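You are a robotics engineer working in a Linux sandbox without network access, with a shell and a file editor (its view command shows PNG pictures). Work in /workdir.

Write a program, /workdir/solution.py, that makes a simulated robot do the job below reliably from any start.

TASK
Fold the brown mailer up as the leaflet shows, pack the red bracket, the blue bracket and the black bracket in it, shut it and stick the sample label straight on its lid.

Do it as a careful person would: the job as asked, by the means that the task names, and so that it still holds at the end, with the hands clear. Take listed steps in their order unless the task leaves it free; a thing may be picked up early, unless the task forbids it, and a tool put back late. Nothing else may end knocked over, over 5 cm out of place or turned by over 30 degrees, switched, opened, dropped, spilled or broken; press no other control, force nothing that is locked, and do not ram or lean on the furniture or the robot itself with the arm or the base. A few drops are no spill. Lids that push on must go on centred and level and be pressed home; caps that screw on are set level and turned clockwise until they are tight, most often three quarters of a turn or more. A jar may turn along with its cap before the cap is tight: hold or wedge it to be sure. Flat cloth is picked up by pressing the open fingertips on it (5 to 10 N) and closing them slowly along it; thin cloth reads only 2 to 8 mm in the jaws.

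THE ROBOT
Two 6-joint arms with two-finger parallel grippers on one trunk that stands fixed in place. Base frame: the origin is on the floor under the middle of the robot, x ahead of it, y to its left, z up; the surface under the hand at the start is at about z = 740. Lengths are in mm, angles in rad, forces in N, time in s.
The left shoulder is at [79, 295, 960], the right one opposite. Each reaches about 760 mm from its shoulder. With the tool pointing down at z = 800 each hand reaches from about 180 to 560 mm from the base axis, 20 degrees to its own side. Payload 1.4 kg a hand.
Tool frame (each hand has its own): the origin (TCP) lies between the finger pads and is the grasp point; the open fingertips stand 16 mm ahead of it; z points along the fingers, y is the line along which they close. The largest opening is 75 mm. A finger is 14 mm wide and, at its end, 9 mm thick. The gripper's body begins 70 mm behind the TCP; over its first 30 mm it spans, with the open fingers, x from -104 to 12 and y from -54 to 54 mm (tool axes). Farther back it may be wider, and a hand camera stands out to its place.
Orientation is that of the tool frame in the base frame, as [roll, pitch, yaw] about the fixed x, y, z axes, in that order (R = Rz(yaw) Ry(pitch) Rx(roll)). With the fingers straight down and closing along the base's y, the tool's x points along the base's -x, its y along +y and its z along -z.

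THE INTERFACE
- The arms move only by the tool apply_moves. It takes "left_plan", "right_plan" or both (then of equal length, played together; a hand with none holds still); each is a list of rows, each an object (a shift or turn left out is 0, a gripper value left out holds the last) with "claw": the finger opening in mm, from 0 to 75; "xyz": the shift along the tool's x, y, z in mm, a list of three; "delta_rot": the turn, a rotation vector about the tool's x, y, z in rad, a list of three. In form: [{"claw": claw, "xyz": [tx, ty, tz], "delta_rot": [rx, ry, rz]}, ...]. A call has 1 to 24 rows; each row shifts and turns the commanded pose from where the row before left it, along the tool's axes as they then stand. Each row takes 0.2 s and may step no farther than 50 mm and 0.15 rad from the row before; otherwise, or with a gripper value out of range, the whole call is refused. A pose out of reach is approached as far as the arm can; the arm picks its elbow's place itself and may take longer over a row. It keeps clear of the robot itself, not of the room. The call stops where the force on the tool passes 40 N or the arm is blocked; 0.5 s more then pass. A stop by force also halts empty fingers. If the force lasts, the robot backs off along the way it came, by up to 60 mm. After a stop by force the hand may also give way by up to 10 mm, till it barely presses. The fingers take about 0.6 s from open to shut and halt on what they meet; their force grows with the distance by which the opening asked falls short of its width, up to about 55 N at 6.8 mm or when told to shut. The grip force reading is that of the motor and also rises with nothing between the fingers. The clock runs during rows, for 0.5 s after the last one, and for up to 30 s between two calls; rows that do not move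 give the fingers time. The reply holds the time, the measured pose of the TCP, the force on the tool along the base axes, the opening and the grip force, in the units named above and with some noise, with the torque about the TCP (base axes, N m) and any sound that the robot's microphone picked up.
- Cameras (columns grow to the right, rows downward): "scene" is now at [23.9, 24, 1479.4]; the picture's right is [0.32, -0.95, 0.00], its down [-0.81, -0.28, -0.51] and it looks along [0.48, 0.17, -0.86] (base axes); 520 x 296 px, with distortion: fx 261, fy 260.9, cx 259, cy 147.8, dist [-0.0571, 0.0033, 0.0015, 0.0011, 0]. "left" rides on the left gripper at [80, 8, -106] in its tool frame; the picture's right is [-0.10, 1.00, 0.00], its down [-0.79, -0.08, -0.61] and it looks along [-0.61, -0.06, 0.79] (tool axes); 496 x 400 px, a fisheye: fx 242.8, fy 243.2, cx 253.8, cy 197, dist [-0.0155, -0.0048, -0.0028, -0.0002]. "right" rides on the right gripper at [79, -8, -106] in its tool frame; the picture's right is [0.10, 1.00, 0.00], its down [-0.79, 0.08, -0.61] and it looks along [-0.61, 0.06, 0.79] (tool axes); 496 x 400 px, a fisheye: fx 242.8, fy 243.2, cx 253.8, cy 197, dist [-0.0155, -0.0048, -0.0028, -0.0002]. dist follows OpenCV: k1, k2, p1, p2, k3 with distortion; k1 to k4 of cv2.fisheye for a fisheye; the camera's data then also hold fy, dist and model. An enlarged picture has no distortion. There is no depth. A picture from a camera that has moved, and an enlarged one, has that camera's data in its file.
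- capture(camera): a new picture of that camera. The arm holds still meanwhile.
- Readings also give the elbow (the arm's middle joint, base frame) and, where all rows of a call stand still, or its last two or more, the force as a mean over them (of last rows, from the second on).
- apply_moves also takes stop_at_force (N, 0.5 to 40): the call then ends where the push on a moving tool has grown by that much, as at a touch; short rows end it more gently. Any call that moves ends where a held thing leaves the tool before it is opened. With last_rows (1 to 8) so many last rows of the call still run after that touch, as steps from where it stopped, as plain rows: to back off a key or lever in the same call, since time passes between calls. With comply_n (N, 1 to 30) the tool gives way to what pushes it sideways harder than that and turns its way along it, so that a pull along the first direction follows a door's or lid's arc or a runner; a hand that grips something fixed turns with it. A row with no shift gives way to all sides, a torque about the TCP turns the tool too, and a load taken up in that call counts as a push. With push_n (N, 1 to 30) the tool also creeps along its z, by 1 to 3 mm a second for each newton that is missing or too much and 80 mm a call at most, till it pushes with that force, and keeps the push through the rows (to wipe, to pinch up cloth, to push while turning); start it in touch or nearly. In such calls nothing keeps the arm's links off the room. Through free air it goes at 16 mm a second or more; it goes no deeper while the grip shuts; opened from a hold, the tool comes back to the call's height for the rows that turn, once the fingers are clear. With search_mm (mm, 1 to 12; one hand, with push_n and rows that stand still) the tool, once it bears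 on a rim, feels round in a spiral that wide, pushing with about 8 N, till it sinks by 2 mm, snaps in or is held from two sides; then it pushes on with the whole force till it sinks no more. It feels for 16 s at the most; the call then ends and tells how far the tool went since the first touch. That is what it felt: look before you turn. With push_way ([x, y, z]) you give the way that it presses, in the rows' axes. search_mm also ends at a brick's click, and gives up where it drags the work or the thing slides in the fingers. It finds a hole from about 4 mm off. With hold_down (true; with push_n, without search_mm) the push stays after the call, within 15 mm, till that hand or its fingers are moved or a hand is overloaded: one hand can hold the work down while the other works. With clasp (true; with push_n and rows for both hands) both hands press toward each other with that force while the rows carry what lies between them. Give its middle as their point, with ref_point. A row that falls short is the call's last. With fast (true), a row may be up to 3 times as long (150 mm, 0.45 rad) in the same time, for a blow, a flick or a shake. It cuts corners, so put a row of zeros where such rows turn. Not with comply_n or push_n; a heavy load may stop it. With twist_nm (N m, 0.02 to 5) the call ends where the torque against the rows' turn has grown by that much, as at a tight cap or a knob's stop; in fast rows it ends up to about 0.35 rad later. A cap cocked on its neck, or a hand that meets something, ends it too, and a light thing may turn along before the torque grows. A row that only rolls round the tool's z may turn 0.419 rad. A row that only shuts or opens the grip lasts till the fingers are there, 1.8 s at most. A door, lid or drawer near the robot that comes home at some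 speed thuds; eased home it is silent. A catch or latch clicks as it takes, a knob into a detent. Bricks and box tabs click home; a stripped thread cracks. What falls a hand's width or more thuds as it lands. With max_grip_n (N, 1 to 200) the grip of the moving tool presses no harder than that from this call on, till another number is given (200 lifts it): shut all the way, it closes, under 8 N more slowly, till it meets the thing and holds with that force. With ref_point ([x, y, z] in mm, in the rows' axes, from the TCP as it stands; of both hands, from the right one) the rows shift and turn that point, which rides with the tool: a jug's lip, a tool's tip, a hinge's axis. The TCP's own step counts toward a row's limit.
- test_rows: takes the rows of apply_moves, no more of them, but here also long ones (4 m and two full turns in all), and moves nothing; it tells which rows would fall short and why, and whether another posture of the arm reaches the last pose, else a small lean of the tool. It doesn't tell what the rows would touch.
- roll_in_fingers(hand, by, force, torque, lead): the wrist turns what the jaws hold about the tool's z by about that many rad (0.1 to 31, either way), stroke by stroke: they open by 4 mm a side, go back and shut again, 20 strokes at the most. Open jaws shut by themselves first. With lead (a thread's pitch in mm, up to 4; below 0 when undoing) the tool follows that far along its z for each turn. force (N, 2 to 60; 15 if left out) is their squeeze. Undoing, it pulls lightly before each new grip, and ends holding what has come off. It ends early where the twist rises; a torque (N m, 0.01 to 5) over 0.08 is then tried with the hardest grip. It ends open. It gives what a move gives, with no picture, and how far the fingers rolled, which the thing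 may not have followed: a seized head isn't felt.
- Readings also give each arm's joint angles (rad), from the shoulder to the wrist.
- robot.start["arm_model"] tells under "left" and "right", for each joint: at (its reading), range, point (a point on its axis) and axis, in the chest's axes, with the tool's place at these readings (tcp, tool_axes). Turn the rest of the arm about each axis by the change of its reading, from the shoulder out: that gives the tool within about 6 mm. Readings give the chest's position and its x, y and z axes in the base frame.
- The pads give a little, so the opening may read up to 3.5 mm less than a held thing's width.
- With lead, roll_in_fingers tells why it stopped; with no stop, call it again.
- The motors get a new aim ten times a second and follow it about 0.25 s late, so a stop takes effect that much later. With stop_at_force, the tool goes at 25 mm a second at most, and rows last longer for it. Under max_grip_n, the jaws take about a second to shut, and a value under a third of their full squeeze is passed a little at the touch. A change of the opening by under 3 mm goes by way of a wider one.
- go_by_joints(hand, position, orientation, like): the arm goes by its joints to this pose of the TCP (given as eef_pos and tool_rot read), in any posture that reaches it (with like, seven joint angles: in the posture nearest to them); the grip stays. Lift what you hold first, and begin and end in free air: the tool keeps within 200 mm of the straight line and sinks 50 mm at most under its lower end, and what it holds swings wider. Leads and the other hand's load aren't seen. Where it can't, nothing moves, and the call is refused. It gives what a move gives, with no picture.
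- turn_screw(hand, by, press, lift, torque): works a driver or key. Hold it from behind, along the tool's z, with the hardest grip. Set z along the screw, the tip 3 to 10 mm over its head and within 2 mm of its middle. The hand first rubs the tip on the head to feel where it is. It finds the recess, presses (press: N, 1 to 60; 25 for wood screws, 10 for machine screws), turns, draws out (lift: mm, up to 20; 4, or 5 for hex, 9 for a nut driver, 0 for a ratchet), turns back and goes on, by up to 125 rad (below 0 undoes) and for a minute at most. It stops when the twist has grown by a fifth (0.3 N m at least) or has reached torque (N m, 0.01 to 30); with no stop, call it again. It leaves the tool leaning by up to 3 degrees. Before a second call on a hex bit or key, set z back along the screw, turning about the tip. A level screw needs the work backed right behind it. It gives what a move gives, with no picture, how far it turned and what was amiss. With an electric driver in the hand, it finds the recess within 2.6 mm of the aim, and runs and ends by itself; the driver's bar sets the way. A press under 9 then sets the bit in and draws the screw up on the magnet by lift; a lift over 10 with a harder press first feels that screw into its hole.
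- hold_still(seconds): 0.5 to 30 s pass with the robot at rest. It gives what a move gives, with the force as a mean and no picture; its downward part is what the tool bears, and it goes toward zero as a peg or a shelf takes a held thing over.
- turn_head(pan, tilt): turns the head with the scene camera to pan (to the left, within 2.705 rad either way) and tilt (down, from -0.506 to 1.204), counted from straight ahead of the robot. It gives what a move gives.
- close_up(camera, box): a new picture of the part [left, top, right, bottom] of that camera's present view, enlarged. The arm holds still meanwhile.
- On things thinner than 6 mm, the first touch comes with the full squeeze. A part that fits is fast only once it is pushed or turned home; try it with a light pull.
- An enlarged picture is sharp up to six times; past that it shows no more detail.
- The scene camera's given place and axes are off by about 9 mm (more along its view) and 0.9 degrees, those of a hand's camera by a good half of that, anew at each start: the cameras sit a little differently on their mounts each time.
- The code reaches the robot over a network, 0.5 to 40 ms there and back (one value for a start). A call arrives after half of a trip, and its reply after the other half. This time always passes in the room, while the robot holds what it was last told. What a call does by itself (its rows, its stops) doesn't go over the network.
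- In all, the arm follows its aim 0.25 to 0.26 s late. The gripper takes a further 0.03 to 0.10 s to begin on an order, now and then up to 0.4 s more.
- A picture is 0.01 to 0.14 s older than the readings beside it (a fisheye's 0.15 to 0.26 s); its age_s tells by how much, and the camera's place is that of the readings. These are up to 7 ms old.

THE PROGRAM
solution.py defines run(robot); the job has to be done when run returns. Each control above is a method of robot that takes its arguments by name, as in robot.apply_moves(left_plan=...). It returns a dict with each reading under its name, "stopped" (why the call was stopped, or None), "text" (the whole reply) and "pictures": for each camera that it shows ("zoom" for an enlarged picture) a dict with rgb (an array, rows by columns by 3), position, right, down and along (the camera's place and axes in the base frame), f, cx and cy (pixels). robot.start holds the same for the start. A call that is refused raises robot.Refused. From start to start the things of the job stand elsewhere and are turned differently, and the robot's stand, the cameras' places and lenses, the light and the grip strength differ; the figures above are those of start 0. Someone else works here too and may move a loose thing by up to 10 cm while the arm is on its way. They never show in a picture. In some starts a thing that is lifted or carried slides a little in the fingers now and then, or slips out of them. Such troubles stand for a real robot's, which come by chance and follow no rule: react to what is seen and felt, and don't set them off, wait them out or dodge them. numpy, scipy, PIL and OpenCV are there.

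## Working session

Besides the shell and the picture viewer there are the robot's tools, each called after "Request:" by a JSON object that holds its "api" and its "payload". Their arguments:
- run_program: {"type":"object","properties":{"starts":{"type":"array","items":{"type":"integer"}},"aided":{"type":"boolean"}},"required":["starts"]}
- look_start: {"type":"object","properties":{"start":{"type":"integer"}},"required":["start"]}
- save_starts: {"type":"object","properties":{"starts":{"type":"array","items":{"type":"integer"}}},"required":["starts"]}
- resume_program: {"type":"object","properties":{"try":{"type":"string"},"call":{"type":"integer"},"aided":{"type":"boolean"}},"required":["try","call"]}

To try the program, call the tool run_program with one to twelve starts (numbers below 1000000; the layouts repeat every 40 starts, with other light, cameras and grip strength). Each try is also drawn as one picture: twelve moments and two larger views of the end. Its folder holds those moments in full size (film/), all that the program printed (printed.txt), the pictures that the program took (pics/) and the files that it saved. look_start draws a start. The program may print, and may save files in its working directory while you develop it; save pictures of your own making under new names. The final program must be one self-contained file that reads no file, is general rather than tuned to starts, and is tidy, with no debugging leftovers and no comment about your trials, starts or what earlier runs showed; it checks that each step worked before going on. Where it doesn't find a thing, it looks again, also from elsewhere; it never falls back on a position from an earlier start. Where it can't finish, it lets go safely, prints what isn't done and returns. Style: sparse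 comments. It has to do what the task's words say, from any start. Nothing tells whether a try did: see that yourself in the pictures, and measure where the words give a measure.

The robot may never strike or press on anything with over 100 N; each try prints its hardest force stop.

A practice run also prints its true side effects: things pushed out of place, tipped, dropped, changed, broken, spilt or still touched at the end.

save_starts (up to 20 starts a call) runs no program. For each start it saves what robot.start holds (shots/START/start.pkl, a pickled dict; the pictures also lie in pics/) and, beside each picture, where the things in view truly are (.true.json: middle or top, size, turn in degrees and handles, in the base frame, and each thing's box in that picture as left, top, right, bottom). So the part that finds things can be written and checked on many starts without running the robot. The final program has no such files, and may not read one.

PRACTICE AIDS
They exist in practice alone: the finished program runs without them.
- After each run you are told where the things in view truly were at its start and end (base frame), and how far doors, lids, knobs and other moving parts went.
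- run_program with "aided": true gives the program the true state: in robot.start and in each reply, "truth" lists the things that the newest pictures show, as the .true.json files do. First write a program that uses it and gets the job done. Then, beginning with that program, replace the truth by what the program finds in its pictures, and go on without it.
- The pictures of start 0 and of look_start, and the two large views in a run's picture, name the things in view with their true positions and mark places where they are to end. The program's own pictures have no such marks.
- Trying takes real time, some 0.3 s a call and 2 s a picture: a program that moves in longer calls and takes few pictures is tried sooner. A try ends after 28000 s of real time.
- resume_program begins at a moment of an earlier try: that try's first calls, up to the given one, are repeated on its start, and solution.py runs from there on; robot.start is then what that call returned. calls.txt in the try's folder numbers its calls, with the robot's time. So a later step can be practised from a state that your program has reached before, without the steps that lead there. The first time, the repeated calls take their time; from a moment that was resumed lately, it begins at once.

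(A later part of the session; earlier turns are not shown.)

```bash
cd /workdir && wc -l src/* exp/*.py && cat build.py && cat tmp/cfg.py && cat src/n_job.py
```

```text
   302 src/a_base.py
   159 src/b_rig.py
   109 src/c_box.py
   147 src/d_see.py
   119 src/e_cal.py
   384 src/f_plan.py
   495 src/g_ways.py
   159 src/h_find.py
   227 src/i_fit.py
   107 src/m_watch.py
   745 src/n_job.py
   123 exp/aid.py
    17 exp/body.py
    24 exp/dev.py
    28 exp/dry.py
    33 exp/e10.py
    29 exp/e11.py
    24 exp/e12.py
    23 exp/e13.py
    14 exp/e14.py
    11 exp/e15.py
    16 exp/e16.py
    34 exp/e17.py
    28 exp/e18.py
    44 exp/e19.py
    31 exp/e2.py
    34 exp/e20.py
    43 exp/e21.py
    24 exp/e22.py
    24 exp/e23.py
    19 exp/e24.py
    16 exp/e25.py
    15 exp/e26.py
    16 exp/e27.py
    11 exp/e28.py
    14 exp/e29.py
    14 exp/e3.py
    13 exp/e30.py
    14 exp/e31.py
    12 exp/e32.py
    24 exp/e33.py
    23 exp/e34.py
     6 exp/e35.py
    23 exp/e36.py
    10 exp/e37.py
     6 exp/e38.py
    11 exp/e39.py
     9 exp/e4.py
     9 exp/e40.py
    18 exp/e41.py
     7 exp/e42.py
     7 exp/e43.py
     7 exp/e44.py
     4 exp/e45.py
     7 exp/e46.py
     6 exp/e47.py
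     9 exp/e48.py
     9 exp/e49.py
    26 exp/e5.py
     9 exp/e50.py
    15 exp/e51.py
     9 exp/e52.py
     9 exp/e53.py
     9 exp/e54.py
    14 exp/e55.py
     4 exp/e56.py
    12 exp/e57.py
    13 exp/e58.py
    21 exp/e59.py
    18 exp/e6.py
    25 exp/e60.py
    33 exp/e7.py
    29 exp/e8.py
    15 exp/e9.py
     2 exp/guard.py
   315 exp/lib.py
    48 exp/off.py
    13 exp/s1.py
  4535 total
import sys,glob,base64,zlib
parts=sorted(glob.glob('src/[a-y]_*.py'))
s=''.join(open(p).read() for p in parts)
for extra in sys.argv[1:]:
    if extra.endswith('.state'): s+='\nSTATE=globals().get("STATE",[])+[%r]\n'%base64.b64encode(zlib.compress(open(extra,'rb').read())).decode()
    else: s+='\n\n'+open(extra).read()
open('solution.py','w').write(s)
compile(s,'solution.py','exec')
STOP=(); MAXFAIL=3; STEPS=20; SEEN=('seat','roll','square'); WATCHED=[s+' '+p for s in SIDES for p in ('outer','top','inner')]+['front','back','lid','tuck']
def prepare(job): trace(job,('haul','set_front','set_back','close_side','pack','fold_flaps','shut','stick'))


# ---------------------------------------------------------------- what each stretch of work needs

SLOTS = (-42, 0, 42)

# Where the mailer suits the arms best, if the bench has room for it there.
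WALL_PLACE, SIDE_PLACE, LID_PLACE = flat(450, 190, rad(-128)), flat(430, 115, rad(-90)), flat(400, -20, rad(-95))


class Work(dict):
    """For each hand that may lead: the mailer's shapes and the motions that want room."""

    def __init__(self, usual, **leads):
        super().__init__(leads)
        self.usual = usual


def locked(box, side):
    return box.bent({side + " outer": 90, side + " top": 80, side + " inner": 100, **dict.fromkeys(EARS[side], 90)})


def wall_pin(box, hand):
    return pinning(box, hand, list(product((40, 60, 80, 100, 120), (0, 25))), 62, [{"front": 90}, {"front": 147}], 1.0)


def side_pin(box, hand):
    """Holds the mailer down on one side. A grip on the finished wall is twisted so that it bears the far side down."""
    if box.angles[hand + " inner"] > 85:
        ways, s = clamping(box, hand), SIDES[hand]
        twist = box.pose @ hinge(vec(s * 90, 0, 0), Y, -s * rad(3)) @ inv(box.pose)
        ways.add(twist @ ways.steps[1][0], ways.grip, push=-10 * Z)
        return ways
    return pinning(box, hand, list(product((30, 45, 58, 70), (-20, -5, 10))), 36, [dict.fromkeys(EARS[other(hand)], 86)], 0.3)


def front_work(box):
    box = box.bent({"front": max(box.angles["front"], 52)})
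    return Work(WALL_PLACE, left=([box], [wall_pin(box, "right"), sweeping(box, "left")]))


def back_work(box):
    box = box.bent({"front": 84})
    return Work(WALL_PLACE, right=([box, pitched(box, 90, 15), pitched(box, 148, 0)],
                                   [levering(box, "right"), heeling(box, "right"), crushing(box, "left")]))


def side_work(box, sides):
    work = Work(SIDE_PLACE)
    for side in sides:
        ears = [name for name in EARS[side] if box.angles[name] < 65]
        tucked = box.bent(dict.fromkeys(ears, 86))
        work[side] = [box], [rolling(tucked, side), lifting(tucked, side), curling(tucked, side), side_pin(box, other(side)),
                             *[tucking(box.bent(dict.fromkeys(ears[:k], 86)), side, ear) for k, ear in enumerate(ears)]]
    return work


def packing_work(box):
    ways = [moving("right", "", slots(box, x)[0], slots(box, x), box.raised(), twists=[0]) for x in SLOTS[::2]]
    return Work(LID_PLACE, right=([box], ways))


def flap_work(box):
    work = Work(LID_PLACE)
    for holder in HANDS:
        first, second = other(holder) + " wing", holder + " wing"
        pinched = box.bent({first: 172})
        tucked = pinched.bent({"tuck": 53})
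        work[holder] = [box], [holding(box, holder), bending(box, other(holder), first),
                               folding(box.bent({first: 35}), other(holder)), bending(pinched, holder, "tuck"),
                               bending(tucked, holder, second), folding(tucked.bent({second: 35}), holder)]
    return work


def shutting_work(box):
    if box.angles["tuck"] < 30:
        box = box.bent({"lid": 22, "tuck": 53, "left wing": 103, "right wing": 103})
    return Work(LID_PLACE, **{h: ([box], [shutting(box, h), backing(box, other(h))]) for h in HANDS})


def closed(box):
    return box.bent({"back": 84, "lid": 97, "tuck": 88, "left wing": 90, "right wing": 90})


# ---------------------------------------------------------------- the job

class Job(Watch):
    def __init__(self, robot):
        super().__init__(robot)
        self.packed, self.locked, self.shunned, self.labelled = [], [], [], False
        self.tabs = dict.fromkeys(SIDES, 0)

    # ------------------------------------------------------------ moving about

    def travel(self, hand, pose, claw, but=(), high=False):
        rig, arm = self.rig, self.rig[hand]
        if arm.astray:
            rig.jump(hand, arm.pose)
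        poses, room = route(arm, self.bench, pose, claw, self.box.cloud(), posture(rig[other(hand)]), but, high)
        if room < -16:
            raise Cramped("the %s hand has no free way" % hand)
        rig.go(hand, list(zip(poses, [arm.claw] * min(2, len(poses) - 1) + [claw] * len(poses))), 45, 0.14)
        rig.settle(hand)

    def park(self, *hands):
        for hand in hands:
            arm = self.rig[hand]
            if gap(arm.aim, home_pose(arm))[0] > 5:
                self.travel(hand, home_pose(arm), arm.claw)

    def choose(self, choices, mate=None, near=None):
        for ways in choices:
            ways.choose(self.rig, self.bench, posture(self.rig[other(ways.hand)]) if mate is None else mate, near)
        return max(choices, key=lambda ways: ways.score)

    def postures(self, ways):
        return postures(self.rig[ways.hand], ways.choose(self.rig, self.bench).legs)

    @contextmanager
    def as_if(self, held):
        """For the time that a hand holds the mailer in another shape than it rests in."""
        box, self.box = self.box, held
        try:
            yield box
        finally:
            self.box = box

    def approach(self, make, mate=None, look=None):
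        """Goes to the start of the best of the ways that make() offers, and plans anew on what it sees from there."""
        ways = self.choose(make(), mate)
        for _ in range(4):
            if ways.room < -7:
                raise Cramped("the %s hand has no room" % ways.hand)
            hand, (start, claw, _) = ways.hand, ways.legs[0]
            self.travel(hand, start, claw, ways.but)
            (look or self.observe)(hand)
            ways = self.choose(make(), mate, start)
            if ways.hand != hand:
                self.park(hand)
            elif ways.room >= -7 and max(np.divide(gap(start, ways.legs[0][0]), (22, 0.3))) < 1:
                self.rig.go(hand, ways.legs[0], 12, 0.1, 0)
                return ways
        raise Failed("the work won't lie still")

    def enter(self, hand, leg):
        self.rig.go(hand, leg, 8)
        self.rig.settle(hand)

    def take(self, hand, leg, what, claw=0):
        self.enter(hand, leg)
        self.rig.go(hand, leg)
        self.rig.grip(hand, claw)
        if self.rig[hand].width < claw + 1:
            raise Failed("the fingers missed the " + what)

    def drop(self, hand, claw, distance):
        self.rig.grip(hand, claw)
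        self.rig.go(hand, backed(self.rig[hand].aim, distance), 12, rest=0)

    def pin(self, make, mate):
        ways = self.approach(lambda: [make()], mate)
        (pose, claw, _), (held, grip, push) = ways.legs[1], ways.legs[-1]
        self.enter(ways.hand, backed(pose, 12))
        self.rig.go(ways.hand, pose, 4, rest=0)
        if grip < claw:
            self.rig.grip(ways.hand, grip)
        self.rig.press(ways.hand, (held, grip, 1.25 * push))
        return ways.legs

    def unpin(self, hand, legs):
        self.rig.go(hand, legs[1][0], 15, rest=0)
        self.rig.grip(hand, legs[1][1], 0)
        self.rig.go(hand, legs[0][0], 15, rest=0)

    def withdraw(self):
        """Lets go of everything and takes both hands away."""
        for hand, arm in self.rig.arms.items():
            arm.contact = TIP
            if gap(arm.aim, home_pose(arm))[0] > 5:
                try:
                    if arm.astray:
                        self.rig.jump(hand, arm.pose)
                    self.rig.go(hand, arm.pose, 15, rest=0)
                    self.rig.grip(hand, max(arm.claw, 24))
                    self.rig.go(hand, backed(arm.aim, 25), 12, rest=0)
                    self.rig.go(hand, backed(arm.aim, 30), 12, rest=0)
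                except (Failed, self.rig.robot.Refused):
                    pass
        self.observe()
        for hand, arm in self.rig.arms.items():
            try:
                self.park(hand)
            except (Failed, self.rig.robot.Refused):
                self.rig.jump(hand, home_pose(arm))

    # ------------------------------------------------------------ getting ready

    def survey(self, hand, count=9):
        """Sights of the flat blank from a hand's camera in many postures. Also notes where it sees its fingertips."""
        rig, eye, sights, lights = self.rig, self.rig.eyes[hand], [], []
        for pose in survey_poses(rig[hand], eye, self.bench, self.box.pose, count):
            try:
                self.travel(hand, pose, 75)
            except Failed:
                continue
            rig.wait(0.6)
            view = rig.look(hand)
            sight = sight_blank(view, self.box.pose)
            if sight:
                sights.append(dict(sight, pic=view.raw, camera=hand, q=rig[hand].q.copy()))
            lights.append(view.light)
        self.park(hand)
        if lights:
            light = np.percentile(lights, 70, axis=0).astype(np.float32)
            eye.tips = [find_tip(eye.pic, light, project(eye.pic, eye.nominal, tip)) for tip in TIPS]
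        return sights

    def get_ready(self):
        """Finds everything, and learns how the arms and cameras truly sit by looking at the flat blank."""
        rig = self.rig
        rig.call("turn_head", pan=0.1, tilt=1.035)
        for hand in HANDS:
            rig.jump(hand, home_pose(rig[hand]))
        view = rig.look("scene")
        rig.eyes["scene"].pic = {k: v for k, v in view.raw.items() if k != "rgb"}
        self.bench, placings, hands = find_bench(view), [], list(HANDS)
        self.spot_label()
        for _ in range(5):
            self.box = Box(find_blank(rig.look("scene"))[0])
            before = sight_from_head(rig, self.box.pose)
            sights = self.survey(hands[0])
            after = sight_from_head(rig, self.box.pose)
            if before and after and len(sights) > 4 and gap(before[0]["cam"], after[0]["cam"])[0] < 12:
                if placings and distances(self.box.pose, placings[-1][0]) < 12:
                    placings[-1][1].extend(sights)
                else:
                    placings.append((self.box.pose, before + sights))
                hands.pop(0)
            if not hands:
                break
        else:
            raise Failed("the flat mailer isn't to be seen well")
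        self.box = Box(adjust(rig, placings)[0][-1])
        self.bench = find_bench(rig.look("scene"))
        self.spot_label()
        for colour in BRACKETS:
            self.spot(colour)

    # ------------------------------------------------------------ making room

    def rate(self, bench, works, places, floor):
        room = np.full(len(places), 99.0)
        for work in works:
            k = np.flatnonzero(room > floor)
            if len(k):
                rooms = [rate_places(self.rig, bench, places[k], *needs, floor) for needs in work.values()]
                room[k] = np.minimum(room[k], np.max(rooms, 0))
        for pose in self.shunned:
            room = room - 12 * np.exp(-(distances(places, pose) / 40) ** 2)
        return room

    def search(self, bench, works, floor, effort=8):
        """The best place that the mailer can be slid to for these stretches of work, and the room there."""
        def worth(room):
            return np.minimum(room, 13) + np.minimum(room - 4, 0)

        def oddness(places):
            return np.hypot(distances(places, works[0].usual), 60) / 18

        here = self.box.pose
        best = (self.rate(bench, works, here[None], floor)[0], here)
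        top = worth(best[0]) - oddness(here) if best[0] > floor else -99
        cost = 4 + oddness(PLACES) + distances(PLACES, here) / 400
        for chunk in np.split(np.argsort(cost), 30 * 2 ** np.arange(7))[:effort]:
            least = top + cost[chunk[0]]
            if least >= 13:
                break
            room = self.rate(bench, works, PLACES[chunk], max(floor, least, min(least / 2 + 2, 4)))
            for k in np.argsort(cost[chunk] - worth(room))[:4]:
                if room[k] > floor and worth(room[k]) - cost[chunk[k]] > top:
                    missed = self.rate(bench, works, PLACES[chunk[k]] @ MISSES, -12).min()
                    left = min(room[k], max(missed + 6, room[k] - 10)) + min(slide(bench, self.box, PLACES[chunk[k]])[1], 0)
                    if worth(left) - cost[chunk[k]] > top:
                        top, best = worth(left) - cost[chunk[k]], (left, PLACES[chunk[k]])
        return best

    def find_place(self, works, wishes=()):
        """Where to do the work; if it can be, a place that also suits the work to come. Clears brackets off it."""
        room, place = self.search(self.bench, [*works, *wishes], 4, 5) if wishes else (0, None)
        if room < 7:
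            room, place = self.search(self.bench, works, -8)
        if room < 6 and self.brackets:
            bare = self.bench.without(*self.brackets)
            more, there = self.search(bare, works, room + 3)
            if more > room + 3:
                place, path = there, slide(bare, self.box, there)[0] @ inv(self.box.pose)
                for colour in list(self.brackets):
< truncated lines 388-514 >
...[:-7], legs[-7:-3], legs[-3:]
        self.expect({"back": 85, hand + " back ear": -5})
        rig.go(hand, raising, 8, 0.06)
        try:
            with self.as_if(pitched(self.box, *RAISE[-1][:2])) as box:
                mate = np.r_[posture(rig[hand]), postures(rig[hand], holding)]
                legs = self.approach(lambda: [crushing(box, helper)], mate, lambda _: None).legs
                self.enter(helper, legs[1])
                rig.move(6, 0.06, **{hand: holding[:3], helper: legs[2:4] + [(legs[4][0], 0, legs[3][2])]})
                rig.press(helper, legs[4])
                rig.wait(8)
                rig.move(6, 0.06, **{hand: holding[3], helper: legs[5]})
                rig.go(helper, legs[6], 12, rest=0)
                self.park(helper)
        finally:
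            if not rig[helper].push.any():
                rig.go(hand, relaxing, 8, 0.06)
        self.drop(hand, 24, 50)

    # ------------------------------------------------------------ the sides

    def tuck_ear(self, side, name):
        legs = self.approach(lambda: [tucking(self.box, side, name)]).legs
        self.enter(side, legs[1])
        self.rig.go(side, legs[2:])
        self.rig.wait(6)
        self.rig.go(side, [leg[0] for leg in legs[-2:-5:-1]] + [backed(legs[-4][0], 60)], 8, 0.1, 0)
        self.expect({name: 82})
        self.observe(side)

    def curl(self, side):
        legs = self.approach(lambda: [curling(self.box, side)]).legs
        self.rig.go(side, legs[1:-3], 5)
        self.rig.wait(5)
        self.rig.go(side, legs[-3:], 10, rest=0)
        self.expect({side + " outer": 3, side + " top": 45, side + " inner": 14})
        self.observe(side)

    def lift(self, side):
        legs = self.approach(lambda: [lifting(self.box, side)]).legs
        self.take(side, legs[1], "inner wall")
        self.rig.go(side, legs[2:-2], 5)
        self.rig.wait(6)
        self.rig.go(side, legs[-2], 8, rest=0)
        self.drop(side, 40, 45)
        self.expect({side + " outer": 40, side + " top": 26, side + " inner": 6})
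        self.observe(side)

    def square(self, side, name):
        legs = self.approach(lambda: [squaring(self.box, side, name)]).legs
        self.take(side, legs[1], name)
        self.rig.go(side, legs[2], 3, rest=5)
        self.rig.go(side, legs[2][0], rest=0)
        self.drop(side, 24, 50)
        self.expect({name: 88, name.split()[1]: 86}, 6)

    def roll(self, side):
        rig, legs = self.rig, self.approach(lambda: [rolling(self.box, side)]).legs
        self.enter(side, legs[1])
        self.expect({side + " outer": 90, side + " top": 78, side + " inner": 100}, 40)
        for leg in legs[2:len(ROLL)] + legs[len(ROLL):-len(LEAVE)] * 3:
            if self.home(side) or not rig.strive(side, leg, 5):
                break
        rig.go(side, legs[-len(LEAVE):], 8, rest=0)
        self.observe(side)

    def seat(self, side):
        legs = self.approach(lambda: [seating(self.box, side)]).legs
        self.rig.go(side, legs[1:3], 4, rest=5)
        self.rig.go(side, legs[3:], 8, rest=0)

    def home(self, side):
        """Whether both tabs of the side in hand have been heard to click into their slots."""
        self.tabs[side] += self.rig.clicks
        self.rig.clicks = 0
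        return self.tabs[side] >= 2

    def rolled(self, side):
        return self.box.angles[side + " outer"] > 80 and self.box.angles[side + " inner"] > 85

    def close_side(self):
        sides = [side for side in SIDES if side not in self.locked]
        sides = [side for side in sides if max(self.box.angles[name] for name in EARS[side]) > 50] or sides
        side = next((side for side in sides if self.rolled(side)), None)
        try:
            if side is None:
                side = self.make_room(side_work(self.box, sides),
                                      [side_work(self.box, [side]) for side in sides] if len(sides) > 1 else ())
                self.fold_side(side)
            for _ in range(2):
                if self.rolled(side) and not self.home(side):
                    self.seat(side)
        finally:
            if side and self.home(side):
                self.locked.append(side)
                self.box = locked(self.box, side)

    def fold_side(self, side):
        pinned = self.pin(lambda: side_pin(self.box, other(side)), self.postures(rolling(self.box, side)))
        for name in EARS[side] * 2:
            if self.box.angles[name] < 65:
                self.tuck_ear(side, name)
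        if min(self.box.angles[name] for name in EARS[side]) < 55:
            raise Failed("an ear doesn't stay in")
        for _ in range(2):
            if sum(self.box.angles[name] for name in flap(side)) < 40:
                self.curl(side)
        if self.box.angles[side + " outer"] < 22:
            self.lift(side)
        for name in EARS[side] if not self.locked else ():
            self.square(side, name)
        self.roll(side)
        self.unpin(other(side), pinned)

    # ------------------------------------------------------------ the brackets

    def carry(self, colour, ends, hands=HANDS):
        """Moves a bracket to one of the poses that ends() gives."""
        def make():
            return [moving(hand, colour, self.brackets[colour], ends(), self.box.raised(), **manner)
                    for hand in hands for manner in MANNERS]

        rig, ways = self.rig, self.approach(make, look=lambda hand: self.spot(colour, hand, "scene"))
        hand, legs = ways.hand, ways.legs
        self.take(hand, legs[1], colour + " bracket")
        rig.go(hand, legs[2][0], 12)
        self.travel(hand, legs[3][0], 0, ways.but)
        if rig[hand].width < 1:
            raise Failed("the %s bracket has slipped out of the fingers" % colour)
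        rig.go(hand, legs[4][0], 8)
        held = rig[hand].width > 1
        rig.grip(hand, max(26, rig[hand].width + 12))
        rig.go(hand, legs[5][0], 12, rest=0)
        if not held:
            raise Failed("the %s bracket has slipped out of the fingers" % colour)
        return hand, ways.ends[ways.way]

    def shelve(self, colour):
        """Sets a bracket aside to the right, within easy reach."""
        spots = np.array([flat(x, y, rad(yaw)) for x in range(260, 521, 20) for y in range(-420, -59, 20) for yaw in (-90, -50)])
        corners = spread(spots, cuboid((-12, 12), (-33, 33), [30]))
        free = np.min([self.bench.distance(corners, but=[colour]), corners[..., 0].min(1) - self.bench.front + 20,
                       np.linalg.norm(spots[:, None, :3, 3] - self.box.cloud()[::5], axis=-1).min(1) - 40], 0)
        worth = np.minimum(free, 45) - spots[:, 1, 3] / 8 - np.abs(spots[:, 0, 3] - 380) / 12 - 99 * (free < 22)
        spots = spots[np.argsort(-worth)[:6]]
        hand, pose = self.carry(colour, lambda: np.r_[spots, spots @ flat(0, 0, np.pi, 0)])
        self.place_bracket(colour, pose)
        self.park(hand)

    def pack(self):
        if not self.packed:
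            self.make_room(packing_work(self.box), [flap_work(self.box)])
        for colour in list(self.brackets):
            self.spot(colour, "scene")
        colour = min(self.brackets, key=lambda c: self.brackets[c][0, 3])
        x = SLOTS[len(self.packed)]
        try:
            self.carry(colour, lambda: slots(self.box, x))
        except Cramped:
            self.withdraw()
            return self.shelve(colour)
        self.packed.append(colour)
        self.place_bracket(colour, None)

    # ------------------------------------------------------------ the lid

    def bend(self, hand, name):
        legs = self.approach(lambda: [bending(self.box, hand, name)]).legs
        self.take(hand, legs[1], name)
        self.rig.go(hand, legs[2:6 if name == "tuck" else 5], 5, 0.08, 3)
        if name == "tuck":
            self.rig.wait(4)
        self.rig.go(hand, legs[6 if name == "tuck" else 5:-2], 5, 0.08, 0)
        self.drop(hand, 30, 50)
        self.expect({name: 53 if name == "tuck" else 35})
        self.observe(hand)

    def fold_wing(self, hand):
        """Ends with the wing pinched against the lid."""
        rig, name, holder = self.rig, hand + " wing", other(hand)
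        if self.box.angles[name] < 20:
            self.bend(hand, name)
        legs = self.approach(lambda: [folding(self.box, hand)]).legs
        hold = rig[holder].aim
        self.enter(hand, legs[1])
        rig.move(5, 0.1, 1, **{hand: legs[2:-1], holder: [(hold, 0, -leg[2]) for leg in legs[2:-1]]})
        rig.move(3, 0.1, 2, **{hand: legs[-1], holder: hold})
        rig.wait(6)
        self.expect({name: 170 if rig[hand].width < 12 else 100}, 8)

    def let_go(self, hand):
        arm = self.rig[hand]
        self.rig.go(hand, (shifted(arm.aim, self.box.frame("lid")[:3, 2] * 22), 62), 5, rest=0)
        self.rig.go(hand, backed(arm.aim, 70), 10, rest=0)
        self.expect({hand + " wing": 103})

    def fold_flaps(self):
        rig, holder = self.rig, self.make_room(flap_work(self.box), [shutting_work(self.box), self.label_work()])
        worker = other(holder)
        legs = self.approach(lambda: [holding(self.box, holder)], self.postures(folding(self.box, worker))).legs
        self.take(holder, legs[1], "lid")
        self.fold_wing(worker)
        self.drop(holder, 30, 70)
        if self.box.angles["tuck"] < 40:
            self.bend(holder, "tuck")
        self.fold_wing(holder)
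        self.let_go(worker)
        self.park(worker)
        legs = self.choose([tipping(self.box, holder, rig[holder].aim[None])]).legs
        poses = np.array([leg[0] for leg in legs[:4]])
        count = int(np.cumprod(leeway(rig[holder], self.bench, poses, 6) > 0).sum())
        if count > 2:
            rig.go(holder, legs[1:count], 5, rest=2)
            rig.wait(4)
            rig.go(holder, legs[count][0] if count == 4 else legs[1][0], 5, rest=0)
            self.expect({"lid": 25 if count == 4 else 15})
        self.let_go(holder)

    def shut(self):
        rig, hand = self.rig, self.make_room(shutting_work(self.box), enough=-4)
        stop = other(hand)
        legs = self.approach(lambda: [backing(self.box, stop)], self.postures(shutting(self.box, hand))).legs
        pose, ahead = legs[1][0], -self.box.pose[:3, 1]
        self.enter(stop, shifted(pose, Z * 4 - ahead * 4))
        pose = shifted(pose, ahead * 9)
        rig.go(stop, [shifted(pose, Z * 3), pose, (pose, 0, -12 * Z)], 4)
        self.box = self.box.moved(shifted(self.box.pose, ahead * 5))
        legs = self.approach(lambda: [shutting(self.box, hand)]).legs
        for leg in legs[1:7]:
            rig.go(hand, leg, 5)
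        for leg in legs[7:10]:
            rig.go(hand, leg, 3, rest=2)
        rig.go(hand, [legs[9][0], *legs[10:14]], 5, rest=2)
        rig.wait(5)
        rig.go(hand, legs[14:], 8, rest=0)
        self.box = closed(self.box)
        self.expect({"lid": 97}, 40)
        rig.go(stop, [pose, shifted(pose, Z * 5 - ahead * 15), backed(shifted(pose, Z * 5 - ahead * 15), 40)], 8, rest=0)

    # ------------------------------------------------------------ the label

    def label_work(self):
        box, bench, work = closed(self.box), self.bench.without(*self.brackets), Work(LID_PLACE)
        for hand in HANDS:
            ways = labelling(box.moved(flat(0, 2000, 0)), hand, self.label)
            if ways.rooms(self.rig[hand], bench, None, ways.steps[:4]).max() > 2:
                good = ways.rooms(self.rig[hand], bench, None, ways.steps[:4]) > 2
                ways = labelling(box, hand, self.label)
                ways.steps = [(poses[good], *more) for poses, *more in ways.steps[4:]]
                work[hand] = [box], [ways, dabbing(other(hand), label_place(box), [(0, 24), (0, -24)])]
        return work or shutting_work(self.box)

    def stick(self):
        rig = self.rig
        ways = self.approach(lambda: [labelling(self.box, hand, self.label) for hand in HANDS],
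                             look=lambda hand: self.spot_label(hand, "scene"))
        hand, legs, place = ways.hand, ways.legs, ways.places[ways.way]
        helper = other(hand)
        self.enter(hand, legs[1])
        rig.go(hand, legs[1])
        rig.grip(hand, 0, 2)
        rig.go(hand, legs[2:4], 5)
        self.travel(hand, legs[4][0], 0, ways.but, True)
        rig.go(hand, legs[5], 5, rest=2)
        fingers = at(rig[hand].pose, hand_points(14))
        dab = self.approach(lambda: [dabbing(helper, place, [(0, 24)], fingers)], look=lambda _: None).legs
        rig.go(helper, [dab[1], (dab[1][0], 0, -6 * Z)], 5, rest=2)
        rig.go(hand, legs[6], 3, rest=2)
        rig.go(hand, legs[7:9], 4, rest=2)
        rig.go(hand, legs[9], 12, rest=0)
        self.park(hand)
        rig.go(helper, [dab[1][0], dab[0]], rest=0)
        spots = [(0, 6), (0, -12), (0, -30), (-20, -30), (20, -30), (20, 28), (-20, 28)]
        legs = self.approach(lambda: [dabbing(helper, place, spots)], look=lambda _: None).legs
        for above, (pose, _, _) in zip(legs[::2], legs[1::2]):
            rig.go(helper, [above, pose, (pose, 0, -5 * Z)], 8, rest=2)
            rig.go(helper, [pose, above], 8, rest=0)
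        self.labelled = True

    # ------------------------------------------------------------ the whole

    def pending(self):
        """The next thing to do, in words, and the step that does it."""
        angles = self.box.angles
        if not self.locked and max(angles[name] for names in EARS.values() for name in names) < 40:
            if angles["front"] < 42:
                return "raise the front wall", self.lift_front
            if angles["front"] < 79:
                return "set the front wall upright", self.set_front
            if angles["back"] < 79:
                return "set the back wall upright", self.set_back
        if len(self.locked) < 2:
            return "close the sides", self.close_side
        if self.brackets:
            return "pack the brackets", self.pack
        if angles["lid"] < 90:
            if min(angles["left wing"], angles["right wing"]) < 84 or angles["tuck"] < 35:
                return "fold the wings and the tuck", self.fold_flaps
            return "shut the lid", self.shut
        if not self.labelled:
            return "stick the label on", self.stick
        return None, None

    def work(self):
        tries = {}
        while True:
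            what, step = self.pending()
            tries[what] = tries.get(what, 0) + 1
            if what is None:
                return
            if tries[what] > 8:
                raise Failed("couldn't " + what)
            try:
                step()
                self.park(*HANDS)
            except (Failed, self.rig.robot.Refused) as trouble:
                print("While trying to %s: %s" % (what, trouble))
                if isinstance(trouble, Cramped):
                    self.shunned.append(self.box.pose)
                self.doubt = dict.fromkeys(self.box.angles, 25)
                self.withdraw()
            self.observe()
```

```bash
cd /workdir && cat src/m_watch.py exp/aid.py exp/dev.py
```

```text
# ---------------------------------------------------------------- keeping track of things

def finger_solids(arm):
    return [at(arm.pose, (block.corners + Y * arm.width / 2) * (1, s, 1)) for block in FINGER for s in (1, -1)]


def arm_solids(arm):
    """Convex pieces that together cover an arm."""
    joints = [at(link, p) for link, p in zip(arm.links(arm.q), arm.points)]
    ball = unit(vec(*[p for p in product((-1, 0, 1), repeat=3) if any(p)]))
    centres = balls(arm, arm.pose)[LINKS]
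    limbs = [np.r_[a + ball * 50, b + ball * 45] for a, b in zip(joints[1:3], joints[2:4])]
    return (finger_solids(arm) + [at(arm.pose, block.corners) for block in BODY] + limbs
            + [c + ball * (r + 3) for c, r in zip(centres, RADII[LINKS]) if np.isfinite(c).all()])


class Watch:
    """What is known of the things on the bench."""

    def __init__(self, robot):
        self.rig = Rig(robot)
        self.bench, self.box, self.label = Bench(), None, None
        self.brackets, self.lies, self.doubt, self.locked = {}, {}, {}, []

    def look(self, camera, points=None, pad=8):
        """A view, and the parts of the robot that stand in it."""
        view = self.rig.look(camera, None if points is None or camera != "scene" else zoom_box(self.rig, points, pad))
        view.robot = [solid for hand, arm in self.rig.arms.items()
                      for solid in (finger_solids(arm) if hand == camera else arm_solids(arm))]
        return view

    def expect(self, angles, doubt=20):
        self.box = self.box.bent(angles)
        self.doubt.update(dict.fromkeys(angles, doubt))

    def in_box(self, pose):
        return (np.abs(at(inv(self.box.pose), pose[:3, 3])[:2]) < (WALL_X, WALL_Y)).all()

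    def place_bracket(self, colour, pose, lies=False):
        self.bench = self.bench.without(colour)
        self.brackets[colour], self.lies[colour] = pose, lies
        if not self.in_box(pose):
            self.bench.put(colour, pose, *np.c_[BRACKET[lies].min((0, 1)), BRACKET[lies].max((0, 1))])

    def place_label(self, pose):
        self.label = pose
        self.bench.put("feeder", pose, *FEEDER)
        self.bench.put("label", pose, (-32, 32), (-42, 40), (-8, 8))

    def sight_bracket(self, colour, camera, near=None):
        """A bracket's pose and whether it lies on its side, or None."""
        view = self.look(camera, None if near is None else near + cuboid((-130, 130), (-130, 130), [0]), 0)
        hidden = self.bench.solids("tray", "fixtures", "feeder") * (colour != "red")
        rough = find_bracket(view, colour, view.robot + hidden, near)
        if rough is None:
            return None
        if self.in_box(rough):
            rough = shifted(rough, Z * CARD)
            view.robot += [self.box.cloud([name]) for name in ("front", "left inner", "right inner")]
        *found, share = fit_bracket([view], colour, rough, hidden)
        return found if share > 0.2 else None

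    def spot(self, colour, *cameras):
        """Finds a bracket anew: from the cameras given, else anywhere with the head's. Tells whether it was seen."""
        for camera in (*cameras, None):
            near = self.brackets[colour] if camera else (self.sight_bracket(colour, "scene") or [None])[0]
            found = None if near is None else self.sight_bracket(colour, camera or "scene", near[:3, 3])
            if found:
                self.place_bracket(colour, *found)
                return True
        return False

    def sight_label(self, camera, near=None):
        view = self.look(camera, None if near is None else near + cuboid((-130, 130), (-130, 130), [0]), 0)
        found = [on_feeder(view, pose) for pose in find_label(view, near=near)]
        return next((pose for pose in found if pose is not None), None)

    def spot_label(self, *cameras):
        for camera in cameras:
            pose = self.sight_label(camera, self.label[:3, 3])
            if pose is not None:
                return self.place_label(pose)
        rough = self.sight_label("scene")
        if rough is None:
            raise Failed("the label isn't to be seen on its feeder")
        pose = self.sight_label("scene", rough[:3, 3])
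        self.place_label(rough if pose is None else pose)

    def views(self, hand, pad=8):
        return [self.look(camera, self.box.cloud(), pad) for camera in ("scene", *([hand] if hand else HANDS))]

    def observe(self, hand=None):
        """Reads the mailer's pose and folds from the head's camera and from a hand's, or both hands'."""
        doubt = {name: self.doubt.get(name, 3) for name in CREASES}
        for side in self.locked:
            doubt.update(dict.fromkeys(flap(side) + EARS[side], 1))
        for pad, reach in ((8, 3), (50, 5), (300, 6)):
            box, left, tally = match([Sight(view, self.box) for view in self.views(hand, pad)], self.box, doubt, reach)
            moved = distances(box.pose, self.box.pose)
            if lost(tally) < 0.3:
                self.box, self.doubt = box, {name: d for name, d in left.items() if d > 7}
                if moved < 35 and pad < 300:
                    return
        if lost(tally) >= 0.3:
            raise Lost("the mailer doesn't lie on the bench as it should")
NAMES={'front wall':'front','back wall':'back','lid':'lid','tuck':'tuck','tuck flap':'tuck','lid tuck':'tuck'}
for _s in SIDES: NAMES.update({_s+' outer wall':_s+' outer',_s+' wall top':_s+' top',_s+' inner wall':_s+' inner',_s+' front ear':_s+' front ear',_s+' back ear':_s+' back ear',_s+' lid wing':_s+' wing'})
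MINE=MINE+('Watch',)
def pz(T): return '(%.0f %.0f %.0f)'%(*T[:2,3],np.degrees(yaw_of(T)))
def sh(n): return ''.join(w[0] for w in n.split()) if ' ' in n else n
def tpose(t,z=TABLE): return flat(*t['centre'][:2],rad(t['yaw']),z)
_look=Watch.look
def _look2(self,camera,points=None,pad=8):
    v=_look(self,camera,points,pad); v.truth=getattr(self.rig,'truth',[]); v.arms={h:(a.pose,a.q.copy(),a.width) for h,a in self.rig.arms.items()}
    return v
Watch.look=_look2
def record(self,kind,views,**more):
    out=[dict(png=cv2.imencode('.png',v.pic['rgb'][...,::-1])[1].tobytes(),pic={k:x for k,x in v.pic.items() if k!='rgb'},cam=v.cam,camera=v.camera,tone=self.rig.eyes[v.camera].tone,robot=v.robot,truth=v.truth) for v in views]
    with open('obs.pkl','ab') as f: pickle.dump(dict(kind=kind,call=self.rig.ncalls,views=out,blocks=dict(self.bench.blocks),front=self.bench.front,gauge=getattr(self,'gauge',None),locked=list(self.locked),packed=list(self.packed),step=getattr(self,'step',''),**more),f)
def true_box(self,views):
    ang=dict(getattr(self,'true',self.box).angles); pose=None; tilt=0; seen=set()
    for v in views:
        for t in v.truth:
            n=t['name'].replace('brown mailer ','')
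            if 'now' in t and n in NAMES: ang[NAMES[n]]=t['now']; seen.add(NAMES[n])
            if t['name']=='brown mailer': pose=tpose(t); tilt=t['tilt']
    if pose is None: pose=self.box.pose
    else:
        if not hasattr(self,'gauge'): self.gauge=self.box.pose@inv(pose); print('gauge',at(self.gauge,pose[:3,3])-pose[:3,3],np.degrees(yaw_of(self.gauge)).round(1))
        pose=self.gauge@pose
    for n in ang:
        if n not in seen and self.doubt.get(n,0)>6: ang[n]=self.box.angles[n]
    b=Box(pose,ang); b.tilt=tilt; b.seen=seen
    return b
def telling(self,old,new,hand):
    d=distances(new.pose,old.pose); s=' '.join('%s=%.0f'%(sh(k),v) for k,v in new.angles.items() if abs(v-getattr(self,'said',{}).get(k,0))>2.5)
    self.said=dict(getattr(self,'said',{}),**{k:v for k,v in new.angles.items() if abs(v-getattr(self,'said',{}).get(k,0))>2.5})
    if s or d>4: print('   #%d'%self.rig.ncalls,(pz(new.pose)+' d%.0f'%d if d>4 else ''),'tilt%d'%new.tilt if new.tilt>2 else '',s)
def _observe(self,hand=None):
    views=self.views(hand); more=[]; b=true_box(self,views)
    for n in [n for n,d in self.doubt.items() if d>6][:4]:
        if n not in b.seen:
            x,y,z=b.cloud([n]).mean(0); self.rig.call('turn_head',pan=float(np.arctan2(y,x)),tilt=float(min(1.2,np.arctan2(1479-z,np.hypot(x,y)-30))))
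            more.append(self.look('scene')); b=true_box(self,views+more)
    if more: self.rig.call('turn_head',pan=0.1,tilt=1.035)
    record(self,'box',views,hand=hand,prior=(self.box.pose,dict(self.box.angles),dict(self.doubt)),true=(b.pose,b.angles,b.seen,b.tilt))
    telling(self,self.box,b,hand); self.true=b; self.box=Box(b.pose,b.angles); self.doubt={n:d for n,d in self.doubt.items() if n not in b.seen and d<24}
if not globals().get('UNAIDED'): Watch.observe=_observe
_approach=Job.approach
def _approach2(self,make,mate=None,look=None):
    import traceback
    w=_approach(self,make,mate,look); f=traceback.extract_stack()[-2].name
    if w.room<4: print('   %s %s room %.0f'%(f,w.hand,w.room))
    return w
Job.approach=_approach2
_fp=Job.find_place
def _fp2(self,works,wishes=()):
    t=time.time(); p=_fp(self,works,wishes)
    print('   place',pz(p) if distances(p,self.box.pose)>1 else 'stay','%.0f'%self.rate(self.bench,works,p[None],-12)[0],['%.0f'%self.rate(self.bench,[w],p[None],-12)[0] for w in wishes],'%.0fs'%(time.time()-t)); return p
Job.find_place=_fp2
_pending=Job.pending
def _pending2(self):
    what,step=_pending(self); self.step=step.__name__ if step else 'end'; self.nstep=getattr(self,'nstep',0)+1
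    self.rig.last=None; dump(self,'s%d'%self.rig.ncalls,0)
    print('%s #%d %.0fs'%(self.step,self.rig.ncalls,time.time()-T0))
    if self.step in STOP or self.nfail>=MAXFAIL or self.nstep>STEPS: raise SystemExit
    return what,step
Job.pending=_pending2
_wd=Job.withdraw; Job.nfail=0
def _wd2(self):
    self.nfail+=1; print('   withdraw #%d'%self.rig.ncalls); self.rig.look('scene',zoom_box(self.rig,self.box.cloud(),30)); _wd(self)
Job.withdraw=_wd2
for _n in ('sight_bracket','sight_label'):
    def _w(self,*a,_f=getattr(Watch,_n),_n=_n):
        seen=[]; self.look=lambda *b: (seen.append(Watch.look(self,*b)),seen[-1])[1]
        try: p=_f(self,*a)
        finally: del self.look
        record(self,_n,seen,args=a,found=p)
        name=a[0]+' bracket' if _n=='sight_bracket' else 'sample label'; t=[t for t in seen[0].truth if t['name']==name]
        if p is None: print('   no',name,'in',seen[0].camera)
        elif t and hasattr(self,'gauge'):
            e=inv(self.gauge@tpose(t[0],p[2,3]))@p; a=np.degrees(wrap(yaw_of(e),np.pi))
            if np.abs(e[:2,3]).max()>5 or abs(a)>10: print('   %s in %s off'%(name,seen[0].camera),e[:2,3].round(),a.round())
        return p
    setattr(Watch,_n,_w)
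import sys,io
STEPS=globals().get('STEPS',99)
STOP=globals().get('STOP',()); MAXFAIL=globals().get('MAXFAIL',2)
def run(robot):
    global T0,print; T0=time.time()
    import builtins; print=lambda *a,**k: builtins.print(*a,**dict(dict(file=open('log.txt','a')),**k))
    try:
        if 'STATE' in globals():
            jobs=[undump(zlib.decompress(base64.b64decode(S)),robot) for S in STATE]
            job=min(jobs,key=lambda j:sum(np.abs(j.rig[h].q-np.array(robot.start[h+'_joint angles'])[JOINTS]).sum() for h in HANDS)); job.nfail=job.nstep=0; job.rig.ncalls0=job.rig.ncalls
            if 'prepare' in globals(): prepare(job)
        else:
            ROBOT[0]=robot; job=Job(robot); job.get_ready(); job.observe()
            if 'prepare' in globals(): prepare(job)
        job.work()
    except SystemExit: pass
    except Failed as e: print('GAVE UP',e)
    except Exception:
        import traceback; print(traceback.format_exc())
def fine(job,names):
    import traceback
    f=Rig.go
    def go(self,hand,legs,step=6.0,turn=0.07,rest=1):
        st=[x.name for x in traceback.extract_stack()]
        if isinstance(legs,list) and any(n in st for n in names) and 'approach' not in st:
            for k,l in enumerate(legs): f(self,hand,l,step,turn,rest*(k==len(legs)-1))
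        else: f(self,hand,legs,step,turn,rest)
    Rig.go=go
def trace(job,names,cams=None,tag=''):
    "prints after every move of these Job methods"
    import traceback
    for fn in ('move','grip','wait'):
        def w(self,*a,_f=getattr(Rig,fn),_fn=fn,**k):
            r=_f(self,*a,**k); st=[f for f in traceback.extract_stack() if f.name in names]
            if st and not any(f.name in ('travel','approach') for f in traceback.extract_stack()):
                hs=[h for h in HANDS if h in k or (_fn=='grip' and a[0]==h)] or [getattr(job,'lasthand','left')]; h=job.lasthand=hs[0]; A=self[h]; n=self.ncalls
                b=job.box
                if any(f.name in globals().get('SEEN',()) for f in traceback.extract_stack()): b=job.true=true_box(job,[job.look(h)])
                B=inv(b.pose); e=rotvec((B@A.pose)[:3,:3]@(B@A.aim)[:3,:3].T)
                print('#%d %s'%(n,_fn[0]),h[0],at(B@A.pose,TIP).round(),'err',(at(B@A.pose,TIP)-at(B@A.aim,TIP)).round(),np.degrees(e).round(),'w%.1f/%.0f g%.0f F%.0f'%(A.width,A.claw,A.squeeze,np.linalg.norm(A.force)),
                      ' '.join('%s=%.0f'%(sh(k),b.angles[k]) for k in WATCHED if k in getattr(b,'seen',[]) and abs(b.angles[k])>2.5),'d%.0f t%d'%(distances(b.pose,job.box.pose),getattr(b,'tilt',0)),file=open('trace.txt','a'))
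            return r
        setattr(Rig,fn,w)
import pickle, base64, zlib, time
np.set_printoptions(suppress=True,linewidth=200,precision=2)
_call=Rig.call
def _counted(self,name,**a):
    self.ncalls=getattr(self,'ncalls',0)+1
    r=_call(self,name,**a)
    odd=[l for l in r['text'].split('\n') if not l.startswith(('clock','left_','right_','chest','head pan','taken','stops so far')) and 'joints allow' not in l and 'times; it has' not in l]
    if odd or r['stopped']: print('  [%d]'%self.ncalls,' | '.join(odd).replace('; the commanded pose is now the measured one','').replace(', approached as far as the arm can','')[:200])
    if 'truth' in r: self.truth=r['truth']
    return r
Rig.call=_counted
def dump(obj,name,calls):
    class P(pickle.Pickler):
        def persistent_id(s,o):
            if o is ROBOT[0]: return 'robot'
            if isinstance(o,type) and o.__name__ in MINE: return o.__name__
    with open(name+'.state','wb') as f: P(f).dump(obj)
def undump(data,robot):
    import io
    class U(pickle.Unpickler):
        def persistent_load(s,k): return robot if k=='robot' else globals()[k]
    ROBOT[0]=robot
    return U(io.BytesIO(data)).load()
ROBOT=[object()]; MINE=('Rig','Arm','Eye','Box','Bench','Job','View')
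```

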